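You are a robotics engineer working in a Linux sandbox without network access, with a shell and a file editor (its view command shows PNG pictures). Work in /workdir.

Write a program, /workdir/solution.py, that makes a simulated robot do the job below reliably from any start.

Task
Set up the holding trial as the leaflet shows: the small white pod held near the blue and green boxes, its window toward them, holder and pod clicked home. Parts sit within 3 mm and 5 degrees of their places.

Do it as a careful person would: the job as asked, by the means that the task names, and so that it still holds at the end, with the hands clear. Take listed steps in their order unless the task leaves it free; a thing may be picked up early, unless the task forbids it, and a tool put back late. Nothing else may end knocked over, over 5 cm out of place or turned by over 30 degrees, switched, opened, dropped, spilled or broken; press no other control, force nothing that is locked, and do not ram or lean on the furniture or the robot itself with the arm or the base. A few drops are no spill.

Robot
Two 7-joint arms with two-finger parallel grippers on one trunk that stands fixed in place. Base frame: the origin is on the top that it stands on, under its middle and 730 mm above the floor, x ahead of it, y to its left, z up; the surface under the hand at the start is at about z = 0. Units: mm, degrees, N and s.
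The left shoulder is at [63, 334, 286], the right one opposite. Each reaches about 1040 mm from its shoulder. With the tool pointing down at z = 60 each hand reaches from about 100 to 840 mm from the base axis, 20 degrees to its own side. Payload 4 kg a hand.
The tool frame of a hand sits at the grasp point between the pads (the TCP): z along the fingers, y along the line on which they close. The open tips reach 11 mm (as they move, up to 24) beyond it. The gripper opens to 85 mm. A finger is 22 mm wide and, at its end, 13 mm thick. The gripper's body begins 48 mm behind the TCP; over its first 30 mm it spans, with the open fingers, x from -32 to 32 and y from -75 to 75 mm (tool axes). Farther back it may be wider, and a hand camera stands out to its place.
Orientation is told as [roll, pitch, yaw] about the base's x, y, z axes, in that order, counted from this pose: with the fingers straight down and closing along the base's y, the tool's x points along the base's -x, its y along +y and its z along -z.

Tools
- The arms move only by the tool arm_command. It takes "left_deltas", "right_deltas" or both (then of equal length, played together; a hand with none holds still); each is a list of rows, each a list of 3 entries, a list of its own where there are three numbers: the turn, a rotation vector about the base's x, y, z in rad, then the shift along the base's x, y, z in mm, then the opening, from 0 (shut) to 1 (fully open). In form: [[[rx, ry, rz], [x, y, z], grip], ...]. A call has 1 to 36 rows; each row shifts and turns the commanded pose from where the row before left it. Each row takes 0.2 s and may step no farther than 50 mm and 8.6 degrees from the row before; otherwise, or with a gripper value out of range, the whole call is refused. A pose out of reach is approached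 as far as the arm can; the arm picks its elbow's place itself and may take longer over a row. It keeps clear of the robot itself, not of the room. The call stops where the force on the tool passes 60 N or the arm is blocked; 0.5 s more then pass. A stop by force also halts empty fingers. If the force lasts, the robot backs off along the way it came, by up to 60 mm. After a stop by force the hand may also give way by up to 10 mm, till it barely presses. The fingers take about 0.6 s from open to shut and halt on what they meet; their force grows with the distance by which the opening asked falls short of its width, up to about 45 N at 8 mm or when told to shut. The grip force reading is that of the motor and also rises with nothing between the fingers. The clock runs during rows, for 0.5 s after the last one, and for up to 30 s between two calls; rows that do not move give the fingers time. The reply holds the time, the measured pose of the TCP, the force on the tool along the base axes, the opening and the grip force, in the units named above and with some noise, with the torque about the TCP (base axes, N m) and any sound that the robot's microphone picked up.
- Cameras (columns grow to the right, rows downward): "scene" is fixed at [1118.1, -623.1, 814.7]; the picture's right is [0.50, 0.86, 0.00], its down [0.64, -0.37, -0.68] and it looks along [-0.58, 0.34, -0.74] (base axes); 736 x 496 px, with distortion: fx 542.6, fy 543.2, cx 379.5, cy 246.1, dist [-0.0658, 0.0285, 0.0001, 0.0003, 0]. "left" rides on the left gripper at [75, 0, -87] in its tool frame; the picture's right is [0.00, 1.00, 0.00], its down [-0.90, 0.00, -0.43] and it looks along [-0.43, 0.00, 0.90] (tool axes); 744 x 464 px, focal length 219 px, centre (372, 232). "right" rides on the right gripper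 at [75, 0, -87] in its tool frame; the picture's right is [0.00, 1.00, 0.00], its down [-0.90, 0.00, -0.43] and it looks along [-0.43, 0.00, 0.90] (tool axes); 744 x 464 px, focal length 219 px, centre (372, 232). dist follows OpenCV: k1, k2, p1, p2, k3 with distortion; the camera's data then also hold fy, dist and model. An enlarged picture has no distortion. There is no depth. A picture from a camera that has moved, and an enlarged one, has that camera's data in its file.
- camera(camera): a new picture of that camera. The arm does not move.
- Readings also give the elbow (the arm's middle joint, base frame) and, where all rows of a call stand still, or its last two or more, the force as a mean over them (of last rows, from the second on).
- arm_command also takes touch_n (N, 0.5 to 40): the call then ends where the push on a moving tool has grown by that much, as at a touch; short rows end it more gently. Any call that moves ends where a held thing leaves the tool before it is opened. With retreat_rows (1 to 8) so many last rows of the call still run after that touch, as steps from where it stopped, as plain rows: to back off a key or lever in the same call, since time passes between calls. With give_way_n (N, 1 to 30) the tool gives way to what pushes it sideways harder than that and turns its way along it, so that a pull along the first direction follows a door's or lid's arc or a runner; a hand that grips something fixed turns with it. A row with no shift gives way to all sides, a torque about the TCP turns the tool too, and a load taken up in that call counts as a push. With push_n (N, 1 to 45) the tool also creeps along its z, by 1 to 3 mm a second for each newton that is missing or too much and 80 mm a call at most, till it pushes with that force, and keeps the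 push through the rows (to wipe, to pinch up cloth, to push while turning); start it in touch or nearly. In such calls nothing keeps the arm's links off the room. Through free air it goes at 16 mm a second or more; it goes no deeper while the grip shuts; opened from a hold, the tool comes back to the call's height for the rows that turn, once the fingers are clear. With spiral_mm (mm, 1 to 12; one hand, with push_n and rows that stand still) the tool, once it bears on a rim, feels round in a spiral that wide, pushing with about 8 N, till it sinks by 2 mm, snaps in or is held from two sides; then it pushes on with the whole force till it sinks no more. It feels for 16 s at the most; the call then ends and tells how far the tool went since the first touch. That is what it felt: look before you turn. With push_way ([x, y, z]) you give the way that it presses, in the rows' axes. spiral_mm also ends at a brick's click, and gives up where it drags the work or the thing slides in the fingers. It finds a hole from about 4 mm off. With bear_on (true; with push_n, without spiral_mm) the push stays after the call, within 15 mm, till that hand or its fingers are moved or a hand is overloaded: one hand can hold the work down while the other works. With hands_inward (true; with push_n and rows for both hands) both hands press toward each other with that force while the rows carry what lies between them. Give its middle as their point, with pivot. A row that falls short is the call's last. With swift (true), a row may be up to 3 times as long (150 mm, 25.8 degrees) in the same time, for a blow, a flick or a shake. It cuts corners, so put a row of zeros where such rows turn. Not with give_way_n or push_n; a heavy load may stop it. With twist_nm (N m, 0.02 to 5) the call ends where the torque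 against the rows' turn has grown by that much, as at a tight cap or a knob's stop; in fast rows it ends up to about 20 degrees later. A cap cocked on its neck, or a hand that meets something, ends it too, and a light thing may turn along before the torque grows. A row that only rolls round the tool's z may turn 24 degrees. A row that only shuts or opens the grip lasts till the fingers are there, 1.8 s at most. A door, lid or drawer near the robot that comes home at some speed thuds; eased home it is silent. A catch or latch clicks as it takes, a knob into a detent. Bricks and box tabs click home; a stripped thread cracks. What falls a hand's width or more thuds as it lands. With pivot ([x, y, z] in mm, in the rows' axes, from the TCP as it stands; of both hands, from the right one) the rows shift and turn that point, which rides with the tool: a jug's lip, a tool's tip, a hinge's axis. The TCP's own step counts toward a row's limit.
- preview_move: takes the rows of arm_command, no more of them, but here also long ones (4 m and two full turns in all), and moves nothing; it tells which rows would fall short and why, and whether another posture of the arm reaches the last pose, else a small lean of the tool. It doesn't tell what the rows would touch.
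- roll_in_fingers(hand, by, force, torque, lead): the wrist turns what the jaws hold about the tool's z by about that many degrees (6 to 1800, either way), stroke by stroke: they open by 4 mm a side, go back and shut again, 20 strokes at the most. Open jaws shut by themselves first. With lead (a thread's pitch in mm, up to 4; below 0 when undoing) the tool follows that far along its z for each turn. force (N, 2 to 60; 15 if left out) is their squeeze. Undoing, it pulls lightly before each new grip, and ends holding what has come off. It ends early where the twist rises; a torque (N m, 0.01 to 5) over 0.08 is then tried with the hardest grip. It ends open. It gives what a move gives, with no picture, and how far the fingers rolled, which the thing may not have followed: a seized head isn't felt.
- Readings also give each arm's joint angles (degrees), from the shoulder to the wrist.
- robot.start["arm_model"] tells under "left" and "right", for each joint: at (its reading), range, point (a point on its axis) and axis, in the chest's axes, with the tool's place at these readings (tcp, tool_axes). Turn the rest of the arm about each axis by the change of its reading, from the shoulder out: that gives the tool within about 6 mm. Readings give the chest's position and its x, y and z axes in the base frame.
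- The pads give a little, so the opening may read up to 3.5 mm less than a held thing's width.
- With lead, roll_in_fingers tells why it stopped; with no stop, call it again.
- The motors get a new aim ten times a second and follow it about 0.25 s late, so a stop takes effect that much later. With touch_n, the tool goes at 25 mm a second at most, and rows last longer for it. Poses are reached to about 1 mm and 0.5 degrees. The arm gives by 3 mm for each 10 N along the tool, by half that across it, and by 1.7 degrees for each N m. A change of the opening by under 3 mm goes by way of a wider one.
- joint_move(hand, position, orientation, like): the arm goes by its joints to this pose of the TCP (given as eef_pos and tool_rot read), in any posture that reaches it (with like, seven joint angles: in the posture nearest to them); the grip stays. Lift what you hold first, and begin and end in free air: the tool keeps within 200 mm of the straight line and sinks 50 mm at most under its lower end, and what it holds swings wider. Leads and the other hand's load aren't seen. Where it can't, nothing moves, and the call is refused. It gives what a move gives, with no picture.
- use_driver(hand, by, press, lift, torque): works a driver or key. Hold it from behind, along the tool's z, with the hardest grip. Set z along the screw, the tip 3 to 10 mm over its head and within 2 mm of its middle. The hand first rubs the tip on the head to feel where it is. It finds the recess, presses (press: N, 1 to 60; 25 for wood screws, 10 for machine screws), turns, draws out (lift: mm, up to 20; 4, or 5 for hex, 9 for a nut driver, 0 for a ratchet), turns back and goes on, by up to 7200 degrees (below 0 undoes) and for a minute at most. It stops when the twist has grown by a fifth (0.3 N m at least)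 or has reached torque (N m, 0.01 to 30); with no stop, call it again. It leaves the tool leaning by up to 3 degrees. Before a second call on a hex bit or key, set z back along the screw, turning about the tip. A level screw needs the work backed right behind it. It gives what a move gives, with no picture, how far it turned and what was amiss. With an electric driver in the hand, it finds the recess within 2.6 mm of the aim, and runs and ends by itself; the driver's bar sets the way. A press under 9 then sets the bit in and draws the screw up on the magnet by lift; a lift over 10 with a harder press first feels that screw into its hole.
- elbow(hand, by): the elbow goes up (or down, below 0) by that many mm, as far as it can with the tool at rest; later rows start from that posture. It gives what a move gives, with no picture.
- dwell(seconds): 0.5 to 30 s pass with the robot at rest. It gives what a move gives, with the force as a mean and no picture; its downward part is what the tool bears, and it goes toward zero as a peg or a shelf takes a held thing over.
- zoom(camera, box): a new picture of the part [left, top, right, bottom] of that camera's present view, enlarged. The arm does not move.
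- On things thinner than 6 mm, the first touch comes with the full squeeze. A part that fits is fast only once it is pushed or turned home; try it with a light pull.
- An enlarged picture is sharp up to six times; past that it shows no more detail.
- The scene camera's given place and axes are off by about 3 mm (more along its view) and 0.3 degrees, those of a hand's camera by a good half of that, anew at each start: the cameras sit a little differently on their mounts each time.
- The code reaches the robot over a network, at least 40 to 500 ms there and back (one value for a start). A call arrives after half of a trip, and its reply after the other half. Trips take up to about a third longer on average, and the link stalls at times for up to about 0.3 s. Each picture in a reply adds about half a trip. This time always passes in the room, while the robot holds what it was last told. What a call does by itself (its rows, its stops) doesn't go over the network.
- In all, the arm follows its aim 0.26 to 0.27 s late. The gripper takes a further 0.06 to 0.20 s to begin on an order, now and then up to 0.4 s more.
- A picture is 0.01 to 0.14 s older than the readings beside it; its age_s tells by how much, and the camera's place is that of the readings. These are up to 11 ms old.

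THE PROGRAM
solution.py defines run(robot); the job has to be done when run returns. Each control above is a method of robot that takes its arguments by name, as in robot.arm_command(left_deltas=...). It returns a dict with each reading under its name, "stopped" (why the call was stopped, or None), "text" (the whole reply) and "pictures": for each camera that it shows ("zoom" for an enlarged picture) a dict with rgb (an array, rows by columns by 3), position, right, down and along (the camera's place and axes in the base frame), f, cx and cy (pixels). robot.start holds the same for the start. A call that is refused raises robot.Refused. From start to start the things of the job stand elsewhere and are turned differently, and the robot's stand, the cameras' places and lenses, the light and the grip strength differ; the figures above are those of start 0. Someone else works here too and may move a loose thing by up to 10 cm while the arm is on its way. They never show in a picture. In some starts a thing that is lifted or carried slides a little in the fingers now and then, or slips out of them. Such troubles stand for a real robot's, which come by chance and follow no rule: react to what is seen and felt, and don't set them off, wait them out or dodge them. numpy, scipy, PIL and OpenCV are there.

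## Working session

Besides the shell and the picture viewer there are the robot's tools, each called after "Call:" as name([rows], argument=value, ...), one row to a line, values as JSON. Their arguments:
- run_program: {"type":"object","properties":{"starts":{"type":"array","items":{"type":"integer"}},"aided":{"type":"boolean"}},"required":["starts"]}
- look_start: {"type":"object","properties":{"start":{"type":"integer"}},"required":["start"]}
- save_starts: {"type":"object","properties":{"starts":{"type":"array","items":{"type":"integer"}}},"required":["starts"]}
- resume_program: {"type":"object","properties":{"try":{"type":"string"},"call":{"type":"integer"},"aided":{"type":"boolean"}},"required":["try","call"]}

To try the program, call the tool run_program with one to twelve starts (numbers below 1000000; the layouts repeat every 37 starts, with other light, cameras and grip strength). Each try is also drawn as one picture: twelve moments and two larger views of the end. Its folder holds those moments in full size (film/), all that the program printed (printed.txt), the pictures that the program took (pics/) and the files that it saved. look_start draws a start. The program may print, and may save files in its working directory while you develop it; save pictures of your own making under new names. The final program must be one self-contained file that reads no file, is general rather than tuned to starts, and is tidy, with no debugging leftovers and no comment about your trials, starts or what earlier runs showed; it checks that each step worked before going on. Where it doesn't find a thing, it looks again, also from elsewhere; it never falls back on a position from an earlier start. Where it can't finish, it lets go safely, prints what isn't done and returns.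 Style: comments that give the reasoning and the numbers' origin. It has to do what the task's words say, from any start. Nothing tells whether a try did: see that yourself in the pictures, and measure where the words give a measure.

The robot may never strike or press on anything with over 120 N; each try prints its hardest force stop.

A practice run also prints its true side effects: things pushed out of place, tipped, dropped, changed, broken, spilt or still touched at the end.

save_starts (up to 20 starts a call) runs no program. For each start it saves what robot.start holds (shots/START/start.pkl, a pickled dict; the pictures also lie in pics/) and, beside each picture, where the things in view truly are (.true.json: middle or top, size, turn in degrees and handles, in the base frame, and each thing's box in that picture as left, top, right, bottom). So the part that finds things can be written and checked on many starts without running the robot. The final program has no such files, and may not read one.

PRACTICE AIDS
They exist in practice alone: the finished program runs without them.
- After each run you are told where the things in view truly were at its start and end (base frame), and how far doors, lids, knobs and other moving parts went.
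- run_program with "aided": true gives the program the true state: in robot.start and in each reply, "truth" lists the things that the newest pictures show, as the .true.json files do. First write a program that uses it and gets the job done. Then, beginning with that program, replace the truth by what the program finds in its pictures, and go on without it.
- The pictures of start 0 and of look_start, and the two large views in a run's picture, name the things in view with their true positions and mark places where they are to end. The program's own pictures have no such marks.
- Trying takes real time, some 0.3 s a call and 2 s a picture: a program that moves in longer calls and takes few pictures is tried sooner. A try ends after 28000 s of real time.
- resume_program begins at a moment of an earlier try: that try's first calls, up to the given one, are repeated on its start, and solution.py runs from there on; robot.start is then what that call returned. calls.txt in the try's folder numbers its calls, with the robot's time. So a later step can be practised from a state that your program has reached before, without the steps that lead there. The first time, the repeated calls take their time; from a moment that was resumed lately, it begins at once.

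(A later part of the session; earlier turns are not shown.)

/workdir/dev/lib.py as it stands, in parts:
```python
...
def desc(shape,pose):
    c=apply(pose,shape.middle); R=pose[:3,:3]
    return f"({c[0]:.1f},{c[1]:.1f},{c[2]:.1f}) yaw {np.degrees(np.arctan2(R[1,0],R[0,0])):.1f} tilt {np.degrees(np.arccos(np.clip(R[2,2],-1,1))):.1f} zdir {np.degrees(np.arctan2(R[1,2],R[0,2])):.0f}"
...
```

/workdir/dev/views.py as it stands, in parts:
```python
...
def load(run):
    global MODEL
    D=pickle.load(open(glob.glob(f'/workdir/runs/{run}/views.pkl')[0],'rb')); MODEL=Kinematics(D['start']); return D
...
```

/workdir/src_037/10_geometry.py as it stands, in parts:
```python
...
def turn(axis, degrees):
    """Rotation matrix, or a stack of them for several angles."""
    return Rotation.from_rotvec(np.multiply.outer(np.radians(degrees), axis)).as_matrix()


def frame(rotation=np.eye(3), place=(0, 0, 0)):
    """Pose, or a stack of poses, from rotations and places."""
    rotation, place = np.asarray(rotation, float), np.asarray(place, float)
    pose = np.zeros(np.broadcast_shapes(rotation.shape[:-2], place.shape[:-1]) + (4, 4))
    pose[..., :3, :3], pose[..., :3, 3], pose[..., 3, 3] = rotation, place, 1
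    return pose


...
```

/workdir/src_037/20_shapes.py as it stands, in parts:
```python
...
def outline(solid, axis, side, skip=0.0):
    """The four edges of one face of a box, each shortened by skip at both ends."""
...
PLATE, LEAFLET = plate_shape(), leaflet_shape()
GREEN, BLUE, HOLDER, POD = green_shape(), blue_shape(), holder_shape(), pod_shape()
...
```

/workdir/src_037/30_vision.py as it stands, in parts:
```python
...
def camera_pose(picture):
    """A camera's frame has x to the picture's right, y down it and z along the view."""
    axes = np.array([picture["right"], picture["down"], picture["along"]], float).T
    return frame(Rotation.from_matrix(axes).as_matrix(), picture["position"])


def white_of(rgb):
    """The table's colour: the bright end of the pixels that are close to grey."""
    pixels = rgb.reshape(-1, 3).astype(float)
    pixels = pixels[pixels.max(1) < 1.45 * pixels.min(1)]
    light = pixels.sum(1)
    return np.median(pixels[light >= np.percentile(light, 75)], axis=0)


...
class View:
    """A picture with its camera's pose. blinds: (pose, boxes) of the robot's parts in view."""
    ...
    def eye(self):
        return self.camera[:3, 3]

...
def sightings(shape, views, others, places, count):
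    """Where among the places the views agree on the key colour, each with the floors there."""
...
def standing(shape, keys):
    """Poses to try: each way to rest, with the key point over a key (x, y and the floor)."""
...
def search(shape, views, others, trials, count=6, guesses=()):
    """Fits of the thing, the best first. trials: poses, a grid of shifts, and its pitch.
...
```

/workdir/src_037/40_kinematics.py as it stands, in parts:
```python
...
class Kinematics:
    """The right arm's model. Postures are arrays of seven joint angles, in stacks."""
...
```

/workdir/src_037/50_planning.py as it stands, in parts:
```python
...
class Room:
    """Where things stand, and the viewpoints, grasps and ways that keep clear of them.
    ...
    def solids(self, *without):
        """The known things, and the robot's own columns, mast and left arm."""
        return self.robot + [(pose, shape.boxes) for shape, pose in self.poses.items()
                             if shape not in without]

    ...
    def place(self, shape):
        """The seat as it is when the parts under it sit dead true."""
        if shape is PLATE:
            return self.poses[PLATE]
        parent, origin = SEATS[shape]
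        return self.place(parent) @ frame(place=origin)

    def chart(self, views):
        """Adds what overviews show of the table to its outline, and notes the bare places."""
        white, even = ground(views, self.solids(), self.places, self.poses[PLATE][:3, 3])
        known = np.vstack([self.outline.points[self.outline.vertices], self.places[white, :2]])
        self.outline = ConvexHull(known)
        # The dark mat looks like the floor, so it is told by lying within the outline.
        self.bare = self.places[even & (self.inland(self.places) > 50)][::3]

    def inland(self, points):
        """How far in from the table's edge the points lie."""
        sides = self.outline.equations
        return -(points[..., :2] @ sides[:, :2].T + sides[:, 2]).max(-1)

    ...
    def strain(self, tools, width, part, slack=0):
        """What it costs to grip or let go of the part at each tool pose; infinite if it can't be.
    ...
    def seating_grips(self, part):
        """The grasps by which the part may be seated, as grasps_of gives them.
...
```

```bash
cd /workdir && cat src/20_shapes.py; cat dev/aid.py | head -120
```

```text
# ------------------------------------------------------------------------------ shapes
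# Sizes are measured from enlarged pictures. Each part's frame has its origin in the middle
# of its underside, z up, and x toward the socket's end of the plate when it is in place.

ROUNDING = 0.3  # Edges are rounded by about 1 mm, so they show 0.3 mm inside the sharp box.


def outline(solid, axis, side, skip=0.0):
    """The four edges of one face of a box, each shortened by skip at both ends."""
    a, b = [k for k in range(3) if k != axis]
    edges = []
    for along, across in ((a, b), (b, a)):
        for end in (0, 1):
            edge = solid.copy()
            edge[:, axis], edge[:, across] = solid[side, axis], solid[end, across]
            edge[:, along] += (skip, -skip)
            edges.append(edge)
    return edges


def posts(solid):
    """The four upright edges of a box."""
    return list(corners(solid).reshape(4, 2, 3))


def cage(solid, inset=ROUNDING):
    """All twelve edges of a box."""
    solid = widened(solid, -inset)
    return outline(solid, 2, 0) + outline(solid, 2, 1) + posts(solid)


def hollowed(solid, hole):
    """The floor and the four walls that a hole from above leaves of a box."""
    pieces = []
    for axis, side in ((2, 0), (0, 0), (0, 1), (1, 0), (1, 1)):
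        piece = solid.copy()
        piece[1 - side, axis] = hole[side, axis]
        pieces.append(piece)
    return pieces


def speckles(solid, colour):
    """Four spots of a colour on each face of a box."""
    middle, half = solid.mean(0), (solid[1] - solid[0]) / 2
    return [(middle + half * np.roll((side, a, b), axis), colour)
            for axis in range(3) for side in (-1, 1) for a in (-0.6, 0.6) for b in (-0.6, 0.6)]


def along_edges(edges, spacing):
    """Points on the edges, clear of the corners, and the edges' directions there."""
    points, ways = [], []
    for start, end in np.array(edges, float):
        count = max(1, round(np.linalg.norm(end - start) / spacing))
        shares = 0.08 + 0.84 * (np.arange(count) + 0.5) / count
        points += [start + (end - start) * share for share in shares]
        ways += [unit(end - start)] * count
    return np.array(points), np.array(ways)


UPRIGHT = [np.eye(3)]
LYING = [turn(axis, angle) for axis in (X, Y) for angle in (90, -90)]
ANY_FACE = UPRIGHT + LYING + [turn(X, 180)]
HALF_TURNS = [np.eye(3), turn(Z, 180), turn(X, 180), turn(Y, 180)]


class Shape:
    """What a thing looks like, and the room it takes.

    boxes: its solid. edges: the lines it shows. spots: points with their colour.
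    key: the colour that gives it away and the point where that is. rests: how it can lie.
    alike: turns about its middle after which it looks similar. same: those that change nothing.
    grips: the axes along which the fingers may close, each with the box that they then hold.
    """

    def __init__(self, name, boxes, edges, spots, key, rests=UPRIGHT, alike=UPRIGHT,
                 same=UPRIGHT, grips=()):
        self.name, self.boxes, self.rests, self.grips = name, np.array(boxes), rests, grips
        self.key_colour, self.key_point = key[0], np.array(key[1], float)
        self.bounds = hull(self.boxes)[0]
        self.middle = self.bounds.mean(0)
        self.radius = np.linalg.norm(self.bounds[1] - self.middle)
        self.alike, self.same = (np.array([frame(r, self.middle - r @ self.middle) for r in turns])
                                 for turns in (alike, same))
        self.sparse = along_edges(edges, self.radius / 5)
        self.spacing = min(self.radius / 25, 6)
        self.dense = along_edges(edges, self.spacing)
        self.spots = np.array([point for point, _ in spots], float)
        self.spot_colours = np.array([colour for _, colour in spots])

    def resting(self, rotations, floor=0.0):
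        """Poses with these rotations, the middle over the origin, the lowest corner on a floor."""
        places = -rotations @ self.middle
        places[..., 2] = floor - lowest(frame(rotations), self.boxes)
        return frame(rotations, places)

    def error(self, pose, goal):
        """Distance and angle from a pose to the nearest one that counts as the goal."""
        distance = np.linalg.norm(apply(pose, self.middle) - apply(goal, self.middle))
        return distance, angle_between(pose, goal @ self.same).min()


def plate_shape():
    slab, pocket = box(115, 60, (0, 15.5)), box((-78.6, 6.6), 28.6, (9, 15.5))
    collar, socket = box((44, 88), 22, (15.5, 34)), box((50.5, 81.5), 15.5, (16, 34))
    label = box((-80, 20), (-54, -38), (15.5, 15.5))
    rim = widened(collar, -ROUNDING)
    edges = (outline(slab, 2, 1, skip=8) + outline(pocket, 2, 1) + outline(rim, 2, 1, skip=2)
             + outline(socket, 2, 1) + outline(label, 2, 1))
    spots = [((x, y, 16), "yellow") for x in (-76, -55, -30, -5, 16) for y in (-52, -40)]
    spots += [((x, y, 16), "dark") for x in (-100, 30, 102) for y in (-45, 0, 45)]
    return Shape("plate", hollowed(slab, pocket) + hollowed(collar, socket), edges, spots,
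                 key=("yellow", (-30, -46, 16)))


def green_shape():
    body, pocket = box(42, 28, (0, 42)), box((-13.6, 37.6), 22.6, (34, 42))
    # It is too long to grip end to end, but the pocket's thick wall can be pinched that way.
    wall, solid_end = box((-42, -13.6), 22.6, (34, 42)), box((-42, -13.6), 28, (0, 42))
    return Shape("green box", hollowed(body, pocket), cage(body) + cage(pocket, 0),
                 speckles(body, "green"), key=("green", (0, 0, 21)), rests=ANY_FACE,
                 alike=HALF_TURNS, grips=[(0, wall), (1, body), (2, solid_end)])


def blue_shape():
    body = box(25, 22, (0, 62))
    return Shape("blue box", [body], cage(body), speckles(body, "blue"),
                 key=("blue", (0, 0, 31)), rests=UPRIGHT + LYING[::2], same=HALF_TURNS,
                 grips=[(0, body), (1, body), (2, body)])


def holder_shape():
    foot, stem = box(15, 15, (0, 32)), box(6.5, 6.5, (32, 71))
    cup, well = box(17.5, 22.5, (71, 90)), box(14.4, 19.4, (76, 90))
    tabs = [box((14.4, 18.4), (6 * side, 16 * side), (90, 113)) for side in (1, -1)]
    edges = cage(foot) + cage(cup) + outline(well, 2, 1) + outline(well, 2, 0)
    spots = speckles(cup, "black")
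    for tab in tabs:
        shank = tab - [[0, 0, 0], [0, 0, 6]]  # The last 6 mm taper to an edge at the back.
        edges += posts(shank) + outline(tab, 0, 1)[1:2]
        spots += speckles(shank, "orange")[:8]
    return Shape("holder", [foot, stem] + hollowed(cup, well) + tabs, edges, spots,
                 key=("orange", (16, 0, 101)), rests=UPRIGHT + LYING, alike=HALF_TURNS[:2],
                 grips=[(0, cup), (1, cup), (0, foot), (1, foot)])


def pod_shape():
    body, top = box(14, 19, (0, 57)), box(11.3, 16.3, (57, 60))
    window = box((-14.2, -14.2), 12, (30.2, 50))
    spots = [(point, "white") for point, _ in speckles(body, "white")
             if point[0] > -14 or point[2] < 28]
    for y, z in itertools.product((-8, 8), (35, 41, 47)):
        # Where the window would be if the pod were turned, it is white.
        spots += [((-14, y, z), "black"), ((14, y, z), "white"), ((14, y, 60 - z), "white")]
    spots += [((x, y, 60), "white") for x in (-7, 7) for y in (-10, 10)]
    # Its upright edges are less rounded than its lower ones, and those at the top not at all.
    edges = (outline(widened(body, -ROUNDING), 2, 0) + posts(widened(body, -ROUNDING / 2))
             + outline(body, 2, 1) + outline(top, 2, 1) + outline(window, 0, 0))
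    return Shape("pod", [body, top], edges, spots, key=("pale corner", (0, 0, 30)),
                 rests=ANY_FACE, alike=HALF_TURNS,
                 grips=[(0, body), (1, body), (2, box(11.3, 16.3, (0, 60)))])


def leaflet_shape():
    """A board that leans back at 60 degrees; x runs along its foot and y up its face."""
    board, top_view = box(210, (3, 303), (-4, 0)), box((58, 196), (31, 103), (0, 0))
    rules = [((-202, y, 0), (202, y, 0)) for y in (142, 274)]
    rules += [((x, low, 0), (x, high, 0)) for x, low, high in
              ((-100, 9, 274), (52, 9, 142), (0, 142, 274), (100, 142, 274))]
    drawn = {"green": [(-62, 205), (-38, 208), (-46, 48), (89, 67), (-15, 260)],
             "blue": [(114, 67), (-34, 78), (42, 217), (83, 260)],
             "dark": [(68, 67), (142, 85), (185, 42), (-172, 186), (-72, 36)],
             "white": [(-175, 105), (-70, 115), (125, 19), (120, 290), (-165, 228), (20, 25)]}
    spots = [((x, y, 0), colour) for colour, places in drawn.items() for x, y in places]
    prop = [box(190, (50, 190), (-85, -4)), box(190, (80, 130), (-135, -4))]
    return Shape("leaflet", [board] + prop, outline(board, 2, 1) + outline(top_view, 2, 1) + rules,
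                 spots, key=("green", (-50, 205, 0)), rests=[turn(X, 60)])


PLATE, LEAFLET = plate_shape(), leaflet_shape()
GREEN, BLUE, HOLDER, POD = green_shape(), blue_shape(), holder_shape(), pod_shape()

# The leaflet's steps in their order: what each part goes into, and its origin's place there.
SEATS = {GREEN: (PLATE, (-36, 0, 9)), BLUE: (GREEN, (12, 0, 34)),
         HOLDER: (PLATE, (66, 0, 16)), POD: (HOLDER, (0, 0, 75.7))}
DEPTHS = {GREEN: 6.5, BLUE: 8, HOLDER: 18, POD: 14.3}  # From each seat's rim to its floor.
PARTS = list(SEATS)
CLICKING = (HOLDER, POD)

WIDEST = 85.0


def finger_reach(width):
    """How far the tips stand beyond the TCP; the fingers swing forward as they shut."""
    return 24 - 13 * (width / WIDEST) ** 3


def gripper_boxes(width):
    """The gripper in its tool frame, measured from pictures of it. The pads come first."""
    half, tip = width / 2, finger_reach(width)
    fingers = [(11, half, half + 13, tip - 38, tip),  # pad
               (15, half, half + 33, tip - 60, tip - 38),  # knuckle
               (18, np.clip(half - 1, 0, 28), half + 10, -80, tip - 52),  # inner link
               (14, 55, 75, -105, -37)]  # outer link
    boxes = [box(x, (side * y0, side * y1), (z0, z1))
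             for x, y0, y1, z0, z1 in fingers for side in (1, -1)]
    return np.array(boxes + [box(22, 42, (-105, -56)),  # palm
                             box(46, 46, (-310, -105)),  # body and wrist
                             box((-53, -30), 18, (-122, -84)),  # box opposite the camera
                             box((40, 83), 46, (-166, -137)),  # bracket over the camera
                             box((40, 99), 17, (-124, -85))])  # camera
import pickle
NAMES={'trial plate':PLATE,'green trial box':GREEN,'blue trial box':BLUE,'pod holder':HOLDER,'small white pod':POD,'leaflet':LEAFLET}
LOG=open('log.txt','w')
def log(*a): print(*a,file=LOG,flush=True)
class Aid:
    def __init__(s,robot):
        s.r=robot; s.last=robot.start; s.g=1; s.K=Kinematics(robot.start); s.T={}; s.upd(robot.start); s.shots=[]; s.aim=s.pose
    def upd(s,r,tag=None):
        if 'right_eef_pos' in r: s.last=r
        for t in r.get('truth',[]):
            if t['name'] in NAMES: s.T[NAMES[t['name']]]=t
        if tag:
            extra=[l for l in r['text'].split('\n') if not l.startswith(('left_','right_','chest','t:','right joints','left joints'))]
            log(tag,'t',r['t'],'p',r['right_eef_pos'],r['right_tool_rot'],'F',r.get('right_mean force',r['right_wrist_force']),'M',r['right_torque'],'w',r['right_width'],r['right_grasp_force'],'STOP '+r['stopped'] if r['stopped'] else '',extra or '', [k+'='+str(r[k]) for k in r if k not in s.r.start and 'mean force' not in k and k!='truth' and 'joints allow' not in k])
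        return r
    def true(s,sh):
        t=s.T[sh]; R=turn(Z,t['yaw']); return frame(R,np.array(t['centre'])-R@sh.middle)
    @property
    def pose(s): return tool_pose(s.last)
    def rows(s,rows,tag='rows',**kw):
        r=s.upd(s.r.arm_command(right_deltas=[[[float(x) for x in a],[float(x) for x in b],float(g)] for a,b,g in rows],**kw),tag)
        for a,b,g in rows: s.aim=twisted(np.r_[a,b].astype(float),s.aim[:3,3])@s.aim
        if r['stopped'] or 'push_n' in kw: s.aim=s.pose
        return r
    def lin(s,goal,tag='lin',step=30,rest=0,**kw):
        rv=turn_between(s.aim,goal); d=goal[:3,3]-s.aim[:3,3]
        n=int(max(1,np.ceil(np.linalg.norm(d)/step),np.ceil(np.degrees(np.linalg.norm(rv))/8)))
        r=s.rows([(rv/n,d/n,s.g)]*n+[((0,0,0),(0,0,0),s.g)]*rest,tag,**kw)
        log('     err',np.round(s.pose[:3,3]-goal[:3,3],2),np.round(np.degrees(turn_between(goal,s.pose)),2))
        return r
    def shift(s,d,n=1,tag='shift',rest=0,**kw): return s.rows([((0,0,0),np.array(d)/n,s.g)]*n+[((0,0,0),(0,0,0),s.g)]*rest,tag,**kw)
    def grip(s,g,tag='grip'): s.g=g; return s.shift((0,0,0),1,tag)
    def dwell(s,t=0.5): return s.upd(s.r.dwell(seconds=t),'dwell')
    def jm(s,T):
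        q,m=s.K.solve(T[None]); log('jm',np.round(q),m)
        r=s.upd(s.r.joint_move(hand='right',position=T[:3,3].tolist(),orientation=Rotation.from_matrix(T[:3,:3]@DOWN).as_euler('xyz',degrees=True).tolist(),like=q[0].tolist()),'jm'); s.aim=T
        log('     err',np.round(s.pose[:3,3]-T[:3,3],2),np.round(np.degrees(turn_between(T,s.pose)),2))
    def begin(s):
        p=s.pose; l=tool_pose(s.last,'left'); n=10
        s.upd(s.r.arm_command(right_deltas=[[[0,0,0],[0,0,(350-p[2,3])/n],1]]*n,left_deltas=[[[0,0,0],((np.array([420,300,340])-l[:3,3])/n).tolist(),1]]*n),'begin'); s.aim=s.pose
    def pic(s,name,cam='right',box=None):
        r=s.upd(s.r.camera(camera=cam) if box is None else s.r.zoom(camera=cam,box=box))
        p=list(r['pictures'].values())[0]; p.update(name=name,tool=s.pose,width=s.last['right_width'],truth={k.name:v for k,v in s.T.items()}); s.shots.append(p)
        pickle.dump(dict(shots=s.shots,start=s.r.start),open('shots.pkl','wb'))
        log('pic',name,[(t['name'][:5],t['centre'],t['yaw'],t['tilt']) for t in r.get('truth',[]) if t['name'] in NAMES and t['name']!='leaflet'])
```

```bash
cd /workdir && cat runs/038_start320/pics/024_zoom.json; python3 - <<'E'
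import glob,json,numpy as np
for f in sorted(glob.glob('runs/038_start320/pics/*.json'))[3:]:
    d=json.load(open(f))
    k=[x for x in d]
    print(f[-14:], np.round(d['position']), np.round(d['along'],2))
E
```

```text
{"position": [565.7, -485.2, 201.7], "right": [-0.5021, 0.8648, 0.0017], "down": [0.3869, 0.2229, 0.8948], "along": [0.7734, 0.45, -0.4465], "f": 303.4, "cx": 325.0, "cy": 320.8, "age_s": 0.102}005_right.json [ 343. -611.  465.] [ 0. -0. -1.]
009_right.json [ 454. -398.  465.] [-0. -0. -1.]
013_right.json [ 449. -226.  466.] [-0. -0. -1.]
016_right.json [319. -22. 466.] [ 0.   -0.01 -1.  ]
/024_zoom.json [ 566. -485.  202.] [ 0.77  0.45 -0.45]
/032_zoom.json [ 582. -293.  166.] [ 0.49 -0.85 -0.2 ]
/038_zoom.json [ 720. -427.  224.] [-0.75 -0.   -0.66]
/044_zoom.json [ 584. -564.  166.] [ 0.49  0.85 -0.2 ]
/051_zoom.json [ 628. -669.  211.] [ 0.8  0.  -0.6]
/057_zoom.json [ 776. -585.  275.] [ 0.1  -0.18 -0.98]
/065_zoom.json [ 685. -641.  132.] [ 0.81 -0.15 -0.56]
/072_zoom.json [ 715. -646.  111.] [ 0.81 -0.15 -0.56]
086_right.json [ 343. -612.  462.] [-0. -0. -1.]
092_right.json [ 454. -400.  462.] [-0. -0. -1.]
101_right.json [ 447. -224.  462.] [-0.  0. -1.]
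107_right.json [316. -22. 462.] [ 0. -0. -1.]
/114_zoom.json [ 649. -545.  226.] [ 0.8 -0.  -0.6]
/120_zoom.json [ 797. -461.  288.] [ 0.1  -0.18 -0.98]
/127_zoom.json [ 748. -375.  226.] [ 0.4  -0.69 -0.6 ]
/135_zoom.json [ 842. -540.  216.] [-0.09  0.03 -1.  ]
/142_zoom.json [ 861. -549.  190.] [-0.09  0.04 -1.  ]
/148_zoom.json [ 497. -293.  177.] [ 0.   -0.1  -0.99]
/159_zoom.json [ 405. -257.  222.] [ 0.57 -0.33 -0.75]
/165_zoom.json [ 606. -310.  222.] [-0.66 -0.   -0.75]
/173_zoom.json [ 522. -285.  223.] [-0.1  -0.25 -0.96]
181_right.json [ 342. -612.  463.] [ 0. -0. -1.]
187_right.json [ 454. -400.  462.] [-0.  0. -1.]
195_right.json [ 446. -224.  463.] [ 0. -0. -1.]
201_right.json [316. -22. 463.] [ 0. -0. -1.]
/208_zoom.json [ 397. -409.  218.] [ 0.57  0.33 -0.75]
/216_zoom.json [ 598. -355.  218.] [-0.66  0.   -0.75]
/224_zoom.json [ 493. -329.  224.] [-0.03 -0.26 -0.97]
/230_zoom.json [ 489. -368.  209.] [-0.03 -0.25 -0.97]
242_right.json [ 342. -612.  463.] [ 0.  0. -1.]
248_right.json [ 453. -400.  462.] [ 0. -0. -1.]
256_right.json [ 447. -224.  463.] [ 0.  0. -1.]
262_right.json [317. -21. 462.] [ 0. -0. -1.]
/269_zoom.json [ 501. -454.  218.] [-0.33  0.57 -0.75]
/276_zoom.json [ 446. -252.  217.] [ 0.   -0.66 -0.75]
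/284_zoom.json [ 326. -430.  270.] [ 0.54  0.31 -0.79]
/291_zoom.json [ 507. -428.  196.] [-0.28  0.32 -0.91]
/298_zoom.json [ 508. -429.  166.] [-0.28  0.32 -0.9 ]
/301_zoom.json [ 374. -110.  157.] [-0.43  0.   -0.9 ]
/312_zoom.json [ 390. -110.  219.] [-0.66 -0.   -0.75]
/319_zoom.json [189. -56. 218.] [ 0.57 -0.33 -0.75]
/326_zoom.json [ 282. -357.  274.] [-0.    0.78 -0.63]
/335_zoom.json [ 224. -109.  194.] [ 0.44 -0.01 -0.9 ]
/341_zoom.json [ 224. -108.  166.] [ 0.43 -0.01 -0.9 ]
/345_zoom.json [270. -45. 156.] [ 0.22 -0.38 -0.9 ]
/357_zoom.json [206. -41. 218.] [ 0.57 -0.34 -0.75]
/363_zoom.json [407. -95. 218.] [-0.66 -0.   -0.75]
/370_zoom.json [ 346. -176.  196.] [-0.22  0.37 -0.9 ]
/377_zoom.json [ 346. -174.  166.] [-0.21  0.36 -0.91]
/381_zoom.json [344. -15. 156.] [-0.21 -0.37 -0.9 ]
/392_zoom.json [351.  -1. 218.] [-0.33 -0.57 -0.75]
/400_zoom.json [ 299. -203.  218.] [-0.    0.66 -0.75]
/408_zoom.json [350. -92. 206.] [-0.06  0.03 -1.  ]
/414_zoom.json [324. -77. 183.] [-0.06  0.03 -1.  ]
425_right.json [ 342. -613.  462.] [-0. -0. -1.]
431_right.json [ 454. -400.  463.] [-0. -0. -1.]
438_right.json [ 447. -224.  463.] [ 0. -0. -1.]
445_right.json [317. -22. 463.] [ 0. -0. -1.]
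452_right.json [ 342. -613.  463.] [ 0. -0. -1.]
458_right.json [ 454. -400.  462.] [-0. -0. -1.]
465_right.json [ 447. -224.  463.] [ 0. -0. -1.]
472_right.json [317. -21. 462.] [ 0. -0. -1.]
479_right.json [201. -30. 463.] [-0. -0. -1.]
484_right.json [ 319. -179.  463.] [ 0. -0. -1.]
490_right.json [ 378. -414.  463.] [-0. -0. -1.]
495_right.json [ 477. -569.  463.] [ 0.  0. -1.]
502_right.json [ 173. -640.  463.] [-0. -0. -1.]
/510_zoom.json [212. -87. 232.] [-0.66 -0.   -0.75]
/515_zoom.json [ 173. -206.  284.] [-0.31  0.53 -0.79]
523_right.json [ 493. -579.  463.] [-0. -0. -1.]
529_right.json [ 581. -328.  462.] [-0.  0. -1.]
536_right.json [ 451. -105.  463.] [ 0.  0. -1.]
541_right.json [273. -78. 463.] [ 0. -0. -1.]
547_right.json [ 343. -613.  463.] [-0.  0. -1.]
553_right.json [ 454. -399.  462.] [ 0.  0. -1.]
561_right.json [ 447. -224.  462.] [-0. -0. -1.]
567_right.json [317. -22. 463.] [ 0. -0. -1.]
574_right.json [ 342. -612.  462.] [ 0. -0. -1.]
580_right.json [ 454. -400.  462.] [-0. -0. -1.]
587_right.json [ 447. -224.  462.] [-0. -0. -1.]
594_right.json [317. -22. 462.] [ 0. -0. -1.]
601_right.json [201. -31. 463.] [ 0.   -0.01 -1.  ]
606_right.json [ 320. -180.  462.] [-0. -0. -1.]
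612_right.json [ 378. -414.  464.] [ 0. -0. -1.]
617_right.json [ 478. -569.  463.] [-0. -0. -1.]
623_right.json [ 173. -639.  463.] [ 0. -0. -1.]
630_right.json [ 493. -580.  462.] [-0. -0. -1.]
636_right.json [ 581. -328.  463.] [-0.  0. -1.]
643_right.json [ 451. -105.  463.] [ 0. -0. -1.]
648_right.json [273. -77. 463.] [ 0. -0. -1.]
654_right.json [ 342. -613.  463.] [-0.  0. -1.]
660_right.json [ 454. -400.  463.] [ 0. -0. -1.]
668_right.json [ 447. -224.  462.] [ 0. -0. -1.]
674_right.json [316. -22. 463.] [ 0. -0. -1.]
681_right.json [ 343. -613.  463.] [-0.  0. -1.]
687_right.json [ 454. -400.  463.] [-0. -0. -1.]
694_right.json [ 447. -224.  463.] [-0.  0. -1.]
700_right.json [317. -22. 463.] [ 0. -0. -1.]
708_right.json [201. -32. 463.] [-0.  0. -1.]
713_right.json [ 320. -180.  463.] [-0.  0. -1.]
719_right.json [ 378. -414.  462.] [ 0. -0. -1.]
724_right.json [ 478. -568.  462.] [-0.  0. -1.]
730_right.json [ 172. -639.  462.] [ 0. -0. -1.]
/738_zoom.json [198. -37. 234.] [-0.57 -0.33 -0.75]
/744_zoom.json [ 174. -208.  286.] [-0.31  0.53 -0.79]
751_right.json [ 493. -579.  463.] [ 0.   -0.01 -1.  ]
757_right.json [ 580. -328.  463.] [-0. -0. -1.]
764_right.json [ 452. -105.  463.] [-0. -0. -1.]
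769_right.json [273. -77. 462.] [ 0. -0. -1.]
```

```bash
cd /workdir && cat > dev/mont.py <<'E'
import sys,cv2,numpy as np,glob
run=sys.argv[1]; ims=[]
for n in sys.argv[2:]:
    f=glob.glob(f'/workdir/runs/{run}/pics/{int(n):03d}_*.png')[0]
    im=cv2.resize(cv2.imread(f),(496,310)); cv2.putText(im,n,(5,25),0,0.8,(255,0,255),2); ims.append(im)
while len(ims)%3: ims.append(ims[0]*0)
cv2.imwrite('/workdir/v.png',np.vstack([np.hstack(ims[k:k+3]) for k in range(0,len(ims),3)]))
E
python3 dev/mont.py 038_start320 65 72 135 142 148 159 165 173 208 224 230 269
```

```text
(no output)
```

View /workdir/v.png

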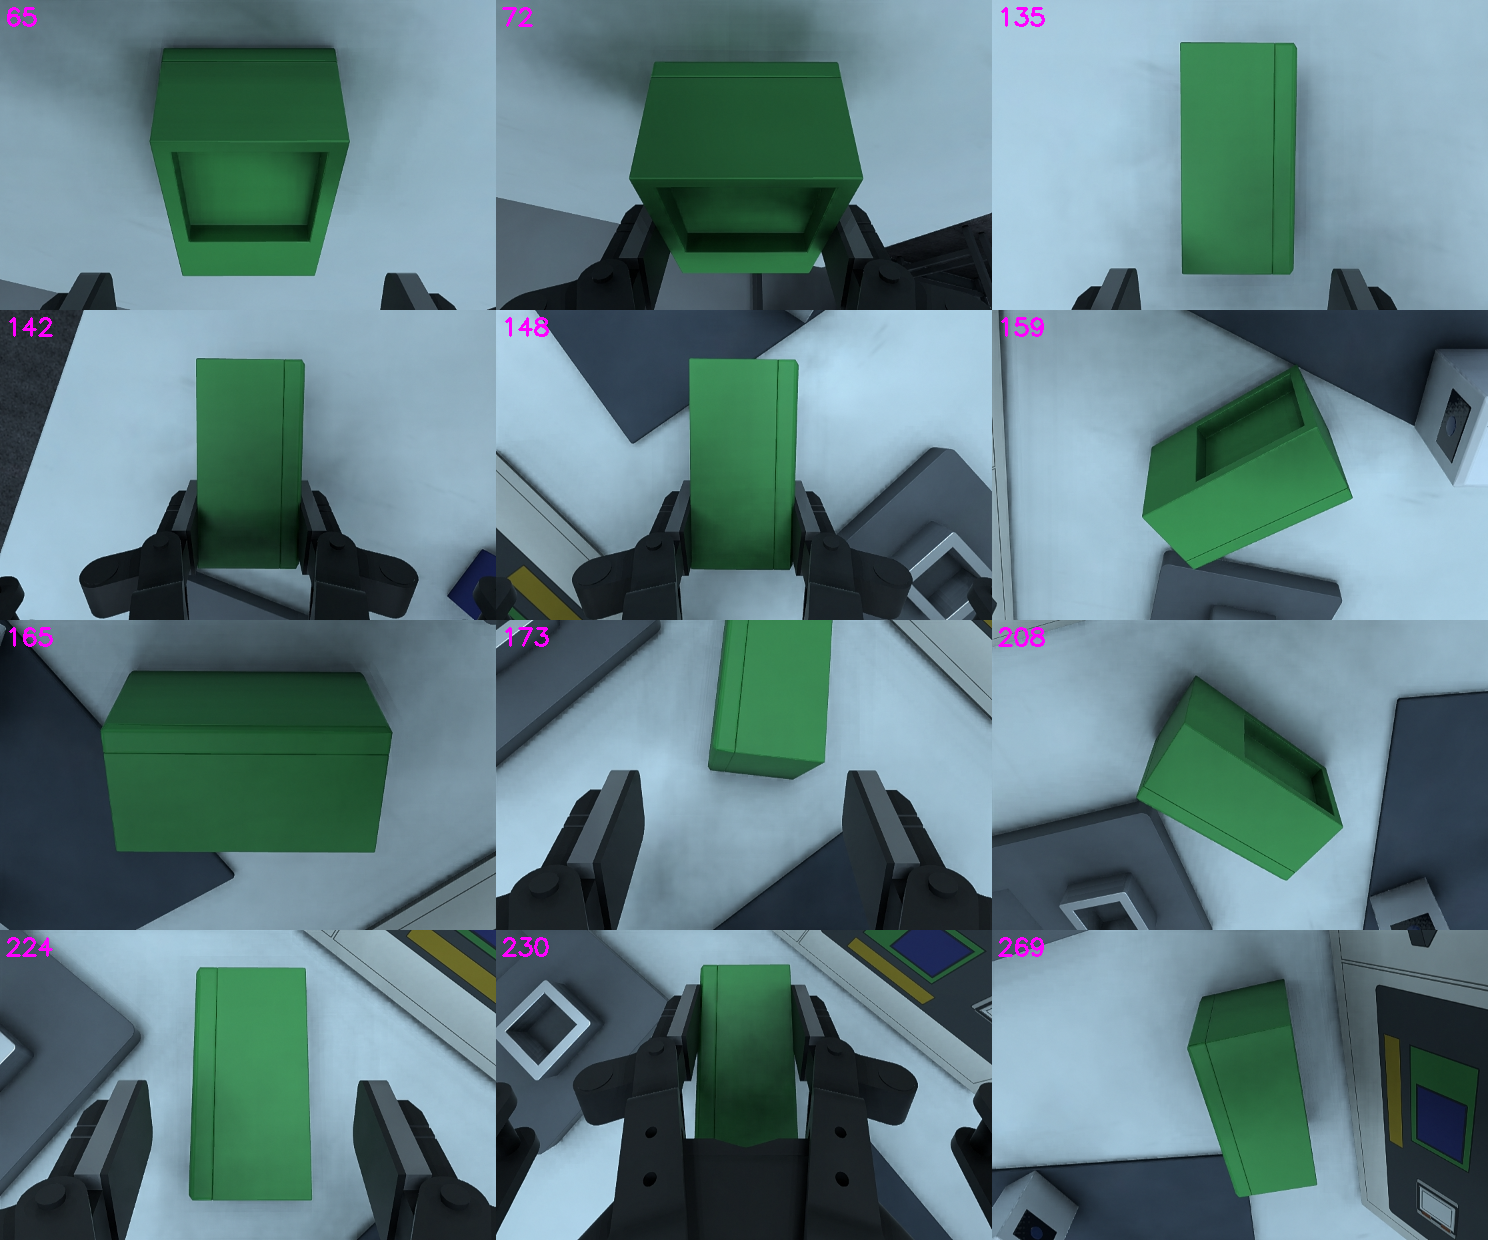

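```bash
cd /workdir && python3 dev/mont.py 038_start320 291 298 301 312 335 341 345 357 370 377 381 392 408 414 445 479 510 515
```

```text
(no output)
```

View /workdir/v.png

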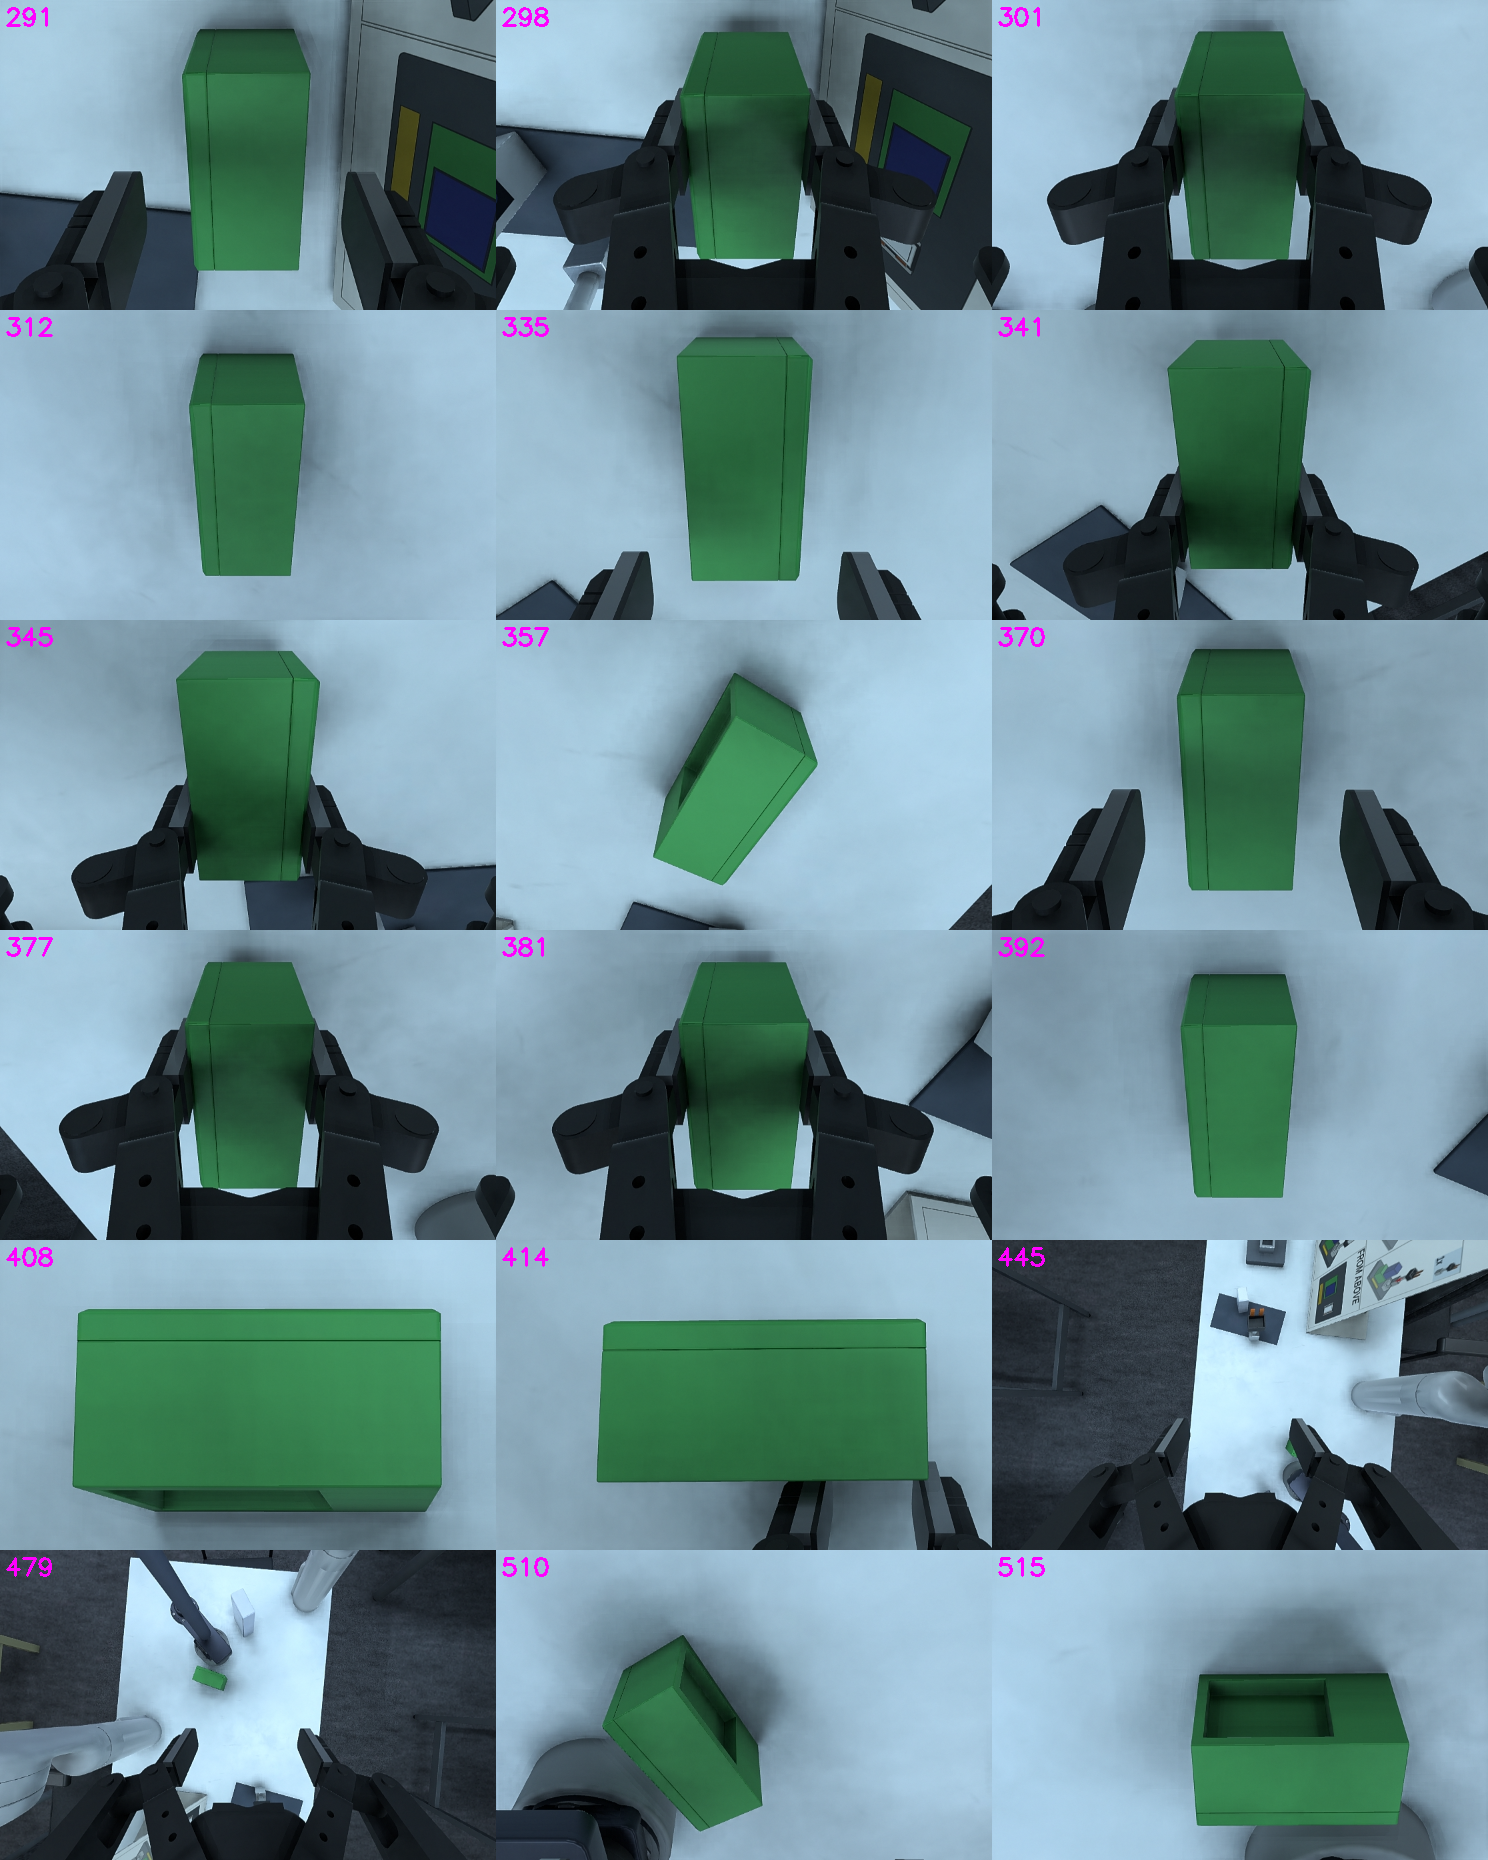

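```bash
cd /workdir && cat dev/lib.py; echo ------; cat dev/p4.py; echo -----; cat dev/x9.py; echo ----; cat src/40_kinematics.py; cat build.sh
```

```text
import glob,pickle,time,sys
for _f in sorted(glob.glob('/workdir/src/*.py')): exec(compile(open(_f).read(),_f,'exec'))
from PIL import Image
NAMES={'trial plate':PLATE,'green trial box':GREEN,'blue trial box':BLUE,'pod holder':HOLDER,'small white pod':POD,'leaflet':LEAFLET}
def desc(shape,pose):
    c=apply(pose,shape.middle); R=pose[:3,:3]
    return f"({c[0]:.1f},{c[1]:.1f},{c[2]:.1f}) yaw {np.degrees(np.arctan2(R[1,0],R[0,0])):.1f} tilt {np.degrees(np.arccos(np.clip(R[2,2],-1,1))):.1f} zdir {np.degrees(np.arctan2(R[1,2],R[0,2])):.0f}"
def overlay(view,things,k=1,others=[]):
    im=cv2.resize(view.rgb,None,fx=k,fy=k,interpolation=cv2.INTER_CUBIC)
    for shape,pose in things:
        s=view.sees_on(shape,pose,shape.dense[0],others)
        for p in view.project(apply(pose,shape.dense[0][s])):
            u,v=(p*k).astype(int)
            im[v,u]=(255,0,0)
    return im
------
exec(open('/workdir/dev/views.py').read().split("if __name__")[0])
def room_of(d):
    r=Room(MODEL); r.poses.update({BY[k]:p for k,p in d['poses'].items()}); return r
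D=load('026_start131')
for i in (256,268):
    d=D['views'][i]; r=room_of(d); L=[(np.eye(4),gripper_boxes(28)),(d['hold'],POD.boxes)]; tool=d['tool']
    print(list(d['poses']),'bottom',bottom(tool,L),'reach',r.reach(tool[None]),'clear',[r.clearance(tool[None],[l]) for l in L])
    for s,p in r.poses.items(): print('  ',s.name,[np.round(gap((tool@o)[None],b,p,s.boxes),1) for o,b in L])
    for level in (45,60,90,120,150): 
        t=r.raised(tool,L,level); print(level,np.round((t-tool)[:3,3]),np.round(r.reach(t[None])[1]),r.clearance(t[None],L))
    for up in (0,10,20,40,60,80): t=moved(tool,up*Z); print('up',up,np.round(r.reach(t[None])[1]),[np.round(r.clearance(t[None],[l]),1) for l in L])
-----
# practice only: lets parts go in mid-carry to exercise the recovery
_rng=np.random.default_rng(int(time.time()*1000)%2**32)
_left={GREEN:int(_rng.random()<0.4),BLUE:int(_rng.random()<0.7),HOLDER:1,POD:2}
_follow=Arm.follow
def follow(self,*runs):
    j=STATE['job']
    if j.held and len(runs)>=3 and _left[j.held]>0 and j.held not in j.poses and np.linalg.norm((runs[-1][-1]@j.hold)[:2,3]-j.room.place(j.held)[:2,3])<10:
        _left[j.held]-=1
        poses=[self.aim]
        for r in runs:
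            for p in r: poses+=list(line(poses[-1],p,28))
        k=len(poses)-1-int(_rng.choice([0,1,2,3,4,5,6,7,8]))
        k=max(k,1)
        _follow(self,poses[1:k+1])
        if _rng.random()<0.5: _follow(self,[moved(self.aim,_rng.normal(size=3)*(6,6,0))])
        log('DROP',j.held.name,desc(j.held,self.pose@j.hold))
        self.open_to(j.span+8); self.run_rows([self.aim]*2); _follow(self,[moved(self.aim,70*Z)]); self.open_to(0)
        raise Setback('dropped on purpose')
    return _follow(self,*runs)
Arm.follow=follow
----
# -------------------------------------------------------------------------- kinematics

DOWN = np.diag([-1.0, 1.0, -1.0])  # The tool's axes when all three angles read 0.

# Joint 1 keeps the arm ahead of the robot's mast.
# Joints 4 and 6 keep off the stretched poses, where the arm can't follow a straight line.
# Joint 7 keeps off its stops, since near them the robot swings the elbow down sideways.
LOWEST = np.array([-120, -60, -170, 16, -150, 14, -158])
HIGHEST = np.array([88, 110, 170, 141, 150, 113, 158])
SPARE = 4  # Degrees from these limits to the nearest true stop.


def tool_pose(reply, hand="right"):
    angles = Rotation.from_euler("xyz", reply[hand + "_tool_rot"], degrees=True)
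    return frame(angles.as_matrix() @ DOWN, reply[hand + "_eef_pos"])


class Kinematics:
    """The right arm's model. Postures are arrays of seven joint angles, in stacks."""

    def __init__(self, start):
        model = start["arm_model"]["right"]
        chest = frame(np.array(start["chest axes"]).T, start["chest position"])
        self.zero = np.array(model["at"])
        self.points = apply(chest, model["point"])
        self.axes = unit(np.array(model["axis"]) @ chest[:3, :3].T)
        self.tool = chest @ frame(np.array(model["tool_axes"]).T, model["tcp"])
        self.base = self.points[0] * (1, 1, 0)
        self.wrist_length = np.linalg.norm(self.tool[:3, 3] - self.points[5])

    def forward(self, postures):
        """The tool's poses, and the joints' places and axes."""
        chain, points, axes = np.eye(4), [], []
        for point, axis, angles in zip(self.points, self.axes, (postures - self.zero).T):
            rotation = turn(axis, angles)
            chain = chain @ frame(rotation, point - rotation @ point)
            points.append(apply(chain, point))
            axes.append(chain[..., :3, :3] @ axis)
        return chain @ self.tool, np.stack(points, -2), np.stack(axes, -2)

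    def solve(self, poses, seeds=None):
        """Postures with the elbow straight up (joint 3 at 0), and how far inside the limits.

        That margin is in degrees, and below 0 for a pose out of reach.
        """
        if seeds is None:
            wrist = apply(poses, -self.wrist_length * Z) - self.base
            seeds = np.tile([0.0, 35, 0, 85, 0, 60, 0], (len(poses), 1))
            seeds[:, 0] = np.degrees(np.arctan2(wrist[:, 1], wrist[:, 0]) * self.axes[0, 2])
            tools, _, axes = self.forward(seeds)
            seeds[:, 6] = np.degrees((turn_between(tools, poses) * axes[:, 6]).sum(1))
        postures, free = np.array(seeds, float), [0, 1, 3, 4, 5, 6]
        lever = 300.0  # mm that count like a radian: about the hand's length.
        for _ in range(16):
            tools, points, axes = self.forward(postures)
            error = np.c_[turn_between(tools, poses) * lever, poses[:, :3, 3] - tools[:, :3, 3]]
            swing = np.cross(axes, tools[:, None, :3, 3] - points)
            slopes = np.concatenate([axes * lever, swing], axis=2)[:, free]
            damped = slopes @ np.swapaxes(slopes, 1, 2) + 100 * np.eye(6)
            step = np.degrees(np.linalg.solve(damped, slopes @ error[..., None])[..., 0])
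            postures[:, free] += step / np.maximum(1, abs(step).max(1, keepdims=True) / 25)
            postures[:, 3] = np.maximum(postures[:, 3], 5)
        postures = (postures + 180) % 360 - 180
        margin = np.minimum(postures - LOWEST, HIGHEST - postures).min(1)
        return postures, np.where(np.linalg.norm(error, axis=1) < 1, margin, -99)
#!/bin/bash
cd /workdir
python3 - "$@" <<'P'
import glob,sys
parts=[open(f).read().strip('\n') for f in sorted(glob.glob('src/*.py'))+sys.argv[1:]]
open('solution.py','w').write('\n\n\n'.join(parts)+'\n')
P
python3 -m py_compile solution.py && wc -l solution.py
```

Call:
save_starts(starts=[320])

```text
shots/320: start.pkl, pics/000_scene.true.json, pics/000_right.true.json, pics/000_left.true.json
```

```bash
cd /workdir && cat > dev/q1.py <<'E'
exec(open('/workdir/dev/lib.py').read())
start=pickle.load(open('/workdir/shots/320/start.pkl','rb')); MODEL=Kinematics(start)
def true(sh,c,yaw,R=None):
    R=turn(Z,yaw)@(np.eye(3) if R is None else R); return frame(R,np.array(c,float)-R@sh.middle)
def mkroom():
    r=Room(MODEL)
    r.poses[PLATE]=frame(turn(Z,135),(661,-428,0))
    r.poses[BLUE]=true(BLUE,(680,-672,31),-145)
    r.poses[HOLDER]=frame(turn(Z,-37),(433,-177,4))
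    r.poses[POD]=frame(turn(Z,60),(525,-209,4))
    r.poses[LEAFLET]=LP
    r.outline=ConvexHull(np.array(TABLE,float))
    r.bare=r.places[r.inland(r.places)>50][::3]
    return r
# table outline and leaflet from the run's overview
views=[]
import json
for n in (5,9,13,16):
    f=f'/workdir/runs/038_start320/pics/{n:03d}_right'; d=json.load(open(f+'.json')); d['rgb']=np.array(Image.open(f+'.png'))[...,:3]
    views.append(View(d,camera_pose(d),white_of(d['rgb'])))
r=Room(MODEL); r.poses[PLATE]=frame(turn(Z,135),(661,-428,0))
places=r.places[np.linalg.norm(r.places-MODEL.base,axis=1)<1000]
fits=search(LEAFLET,views,r.solids(),standing(LEAFLET,sightings(LEAFLET,views,r.solids(),places,20)),24)
LP=fits[0].pose; print(desc(LEAFLET,LP),fits[0].match)
r.poses[LEAFLET]=LP; r.chart(views); TABLE=r.outline.points[r.outline.vertices]; print(np.round(TABLE))
pickle.dump((LP,TABLE,r.bare),open('/workdir/dev/room320.pkl','wb'))
r=mkroom()
for width,grasps,costs in r.seating_grips(GREEN):
    s=r.strain(r.place(GREEN)@grasps,width,GREEN); ok=np.isfinite(s)
    print('width',width,len(grasps),'seatable',ok.sum(),'min',(costs+s).min())
    if ok.any():
        az=grasps[ok][:,:3,2]
        u=np.unique(np.round(np.c_[az,grasps[ok][:,:3,1]],2),axis=0); print(u)
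E
python3 dev/q1.py
```

```text
(382.2,-553.3,97.0) yaw 132.9 tilt 59.8 zdir 43 0.5327637838593227
[[  60.  330.]
 [-150. -240.]
 [ -14. -384.]
 [ 514. -920.]
 [ 594. -920.]
 [ 946. -792.]
 [1050. -696.]
 [1050. -568.]
 [ 410.   72.]]
width 28.4 118 seatable 74 min 6.974967574085531
[[ 0.   -0.5  -0.87 -1.   -0.    0.  ]
 [ 0.   -0.5  -0.87  1.    0.    0.  ]
 [ 0.   -0.34 -0.94 -1.   -0.    0.  ]
 [ 0.   -0.34 -0.94  1.    0.    0.  ]
 [ 0.   -0.17 -0.98 -1.   -0.    0.  ]
 [ 0.   -0.17 -0.98  1.    0.    0.  ]
 [ 0.   -0.   -1.   -1.   -0.    0.  ]
 [ 0.   -0.   -1.    1.    0.    0.  ]
 [ 0.    0.17 -0.98 -1.   -0.   -0.  ]
 [ 0.    0.17 -0.98  1.    0.    0.  ]]
width 56.0 1644 seatable 399 min 1.021282051282051
[[-0.87  0.   -0.5   0.   -1.   -0.  ]
 [-0.77  0.   -0.64  0.   -1.   -0.  ]
 [-0.77  0.   -0.64  0.    1.    0.  ]
 [-0.64  0.   -0.77  0.   -1.   -0.  ]
 [-0.64  0.   -0.77  0.    1.    0.  ]
 [-0.5   0.   -0.87  0.   -1.   -0.  ]
 [-0.5   0.   -0.87  0.    1.    0.  ]
 [-0.34  0.   -0.94  0.   -1.   -0.  ]
 [-0.34  0.   -0.94  0.    1.    0.  ]
 [-0.17  0.   -0.98  0.   -1.   -0.  ]
 [-0.17  0.   -0.98  0.    1.    0.  ]
 [ 0.    0.   -1.    0.   -1.    0.  ]
 [ 0.    0.   -1.    0.    1.    0.  ]
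 [ 0.17  0.   -0.98  0.   -1.    0.  ]
 [ 0.17  0.   -0.98  0.    1.    0.  ]]
width 42.0 1804 seatable 0 min inf
```

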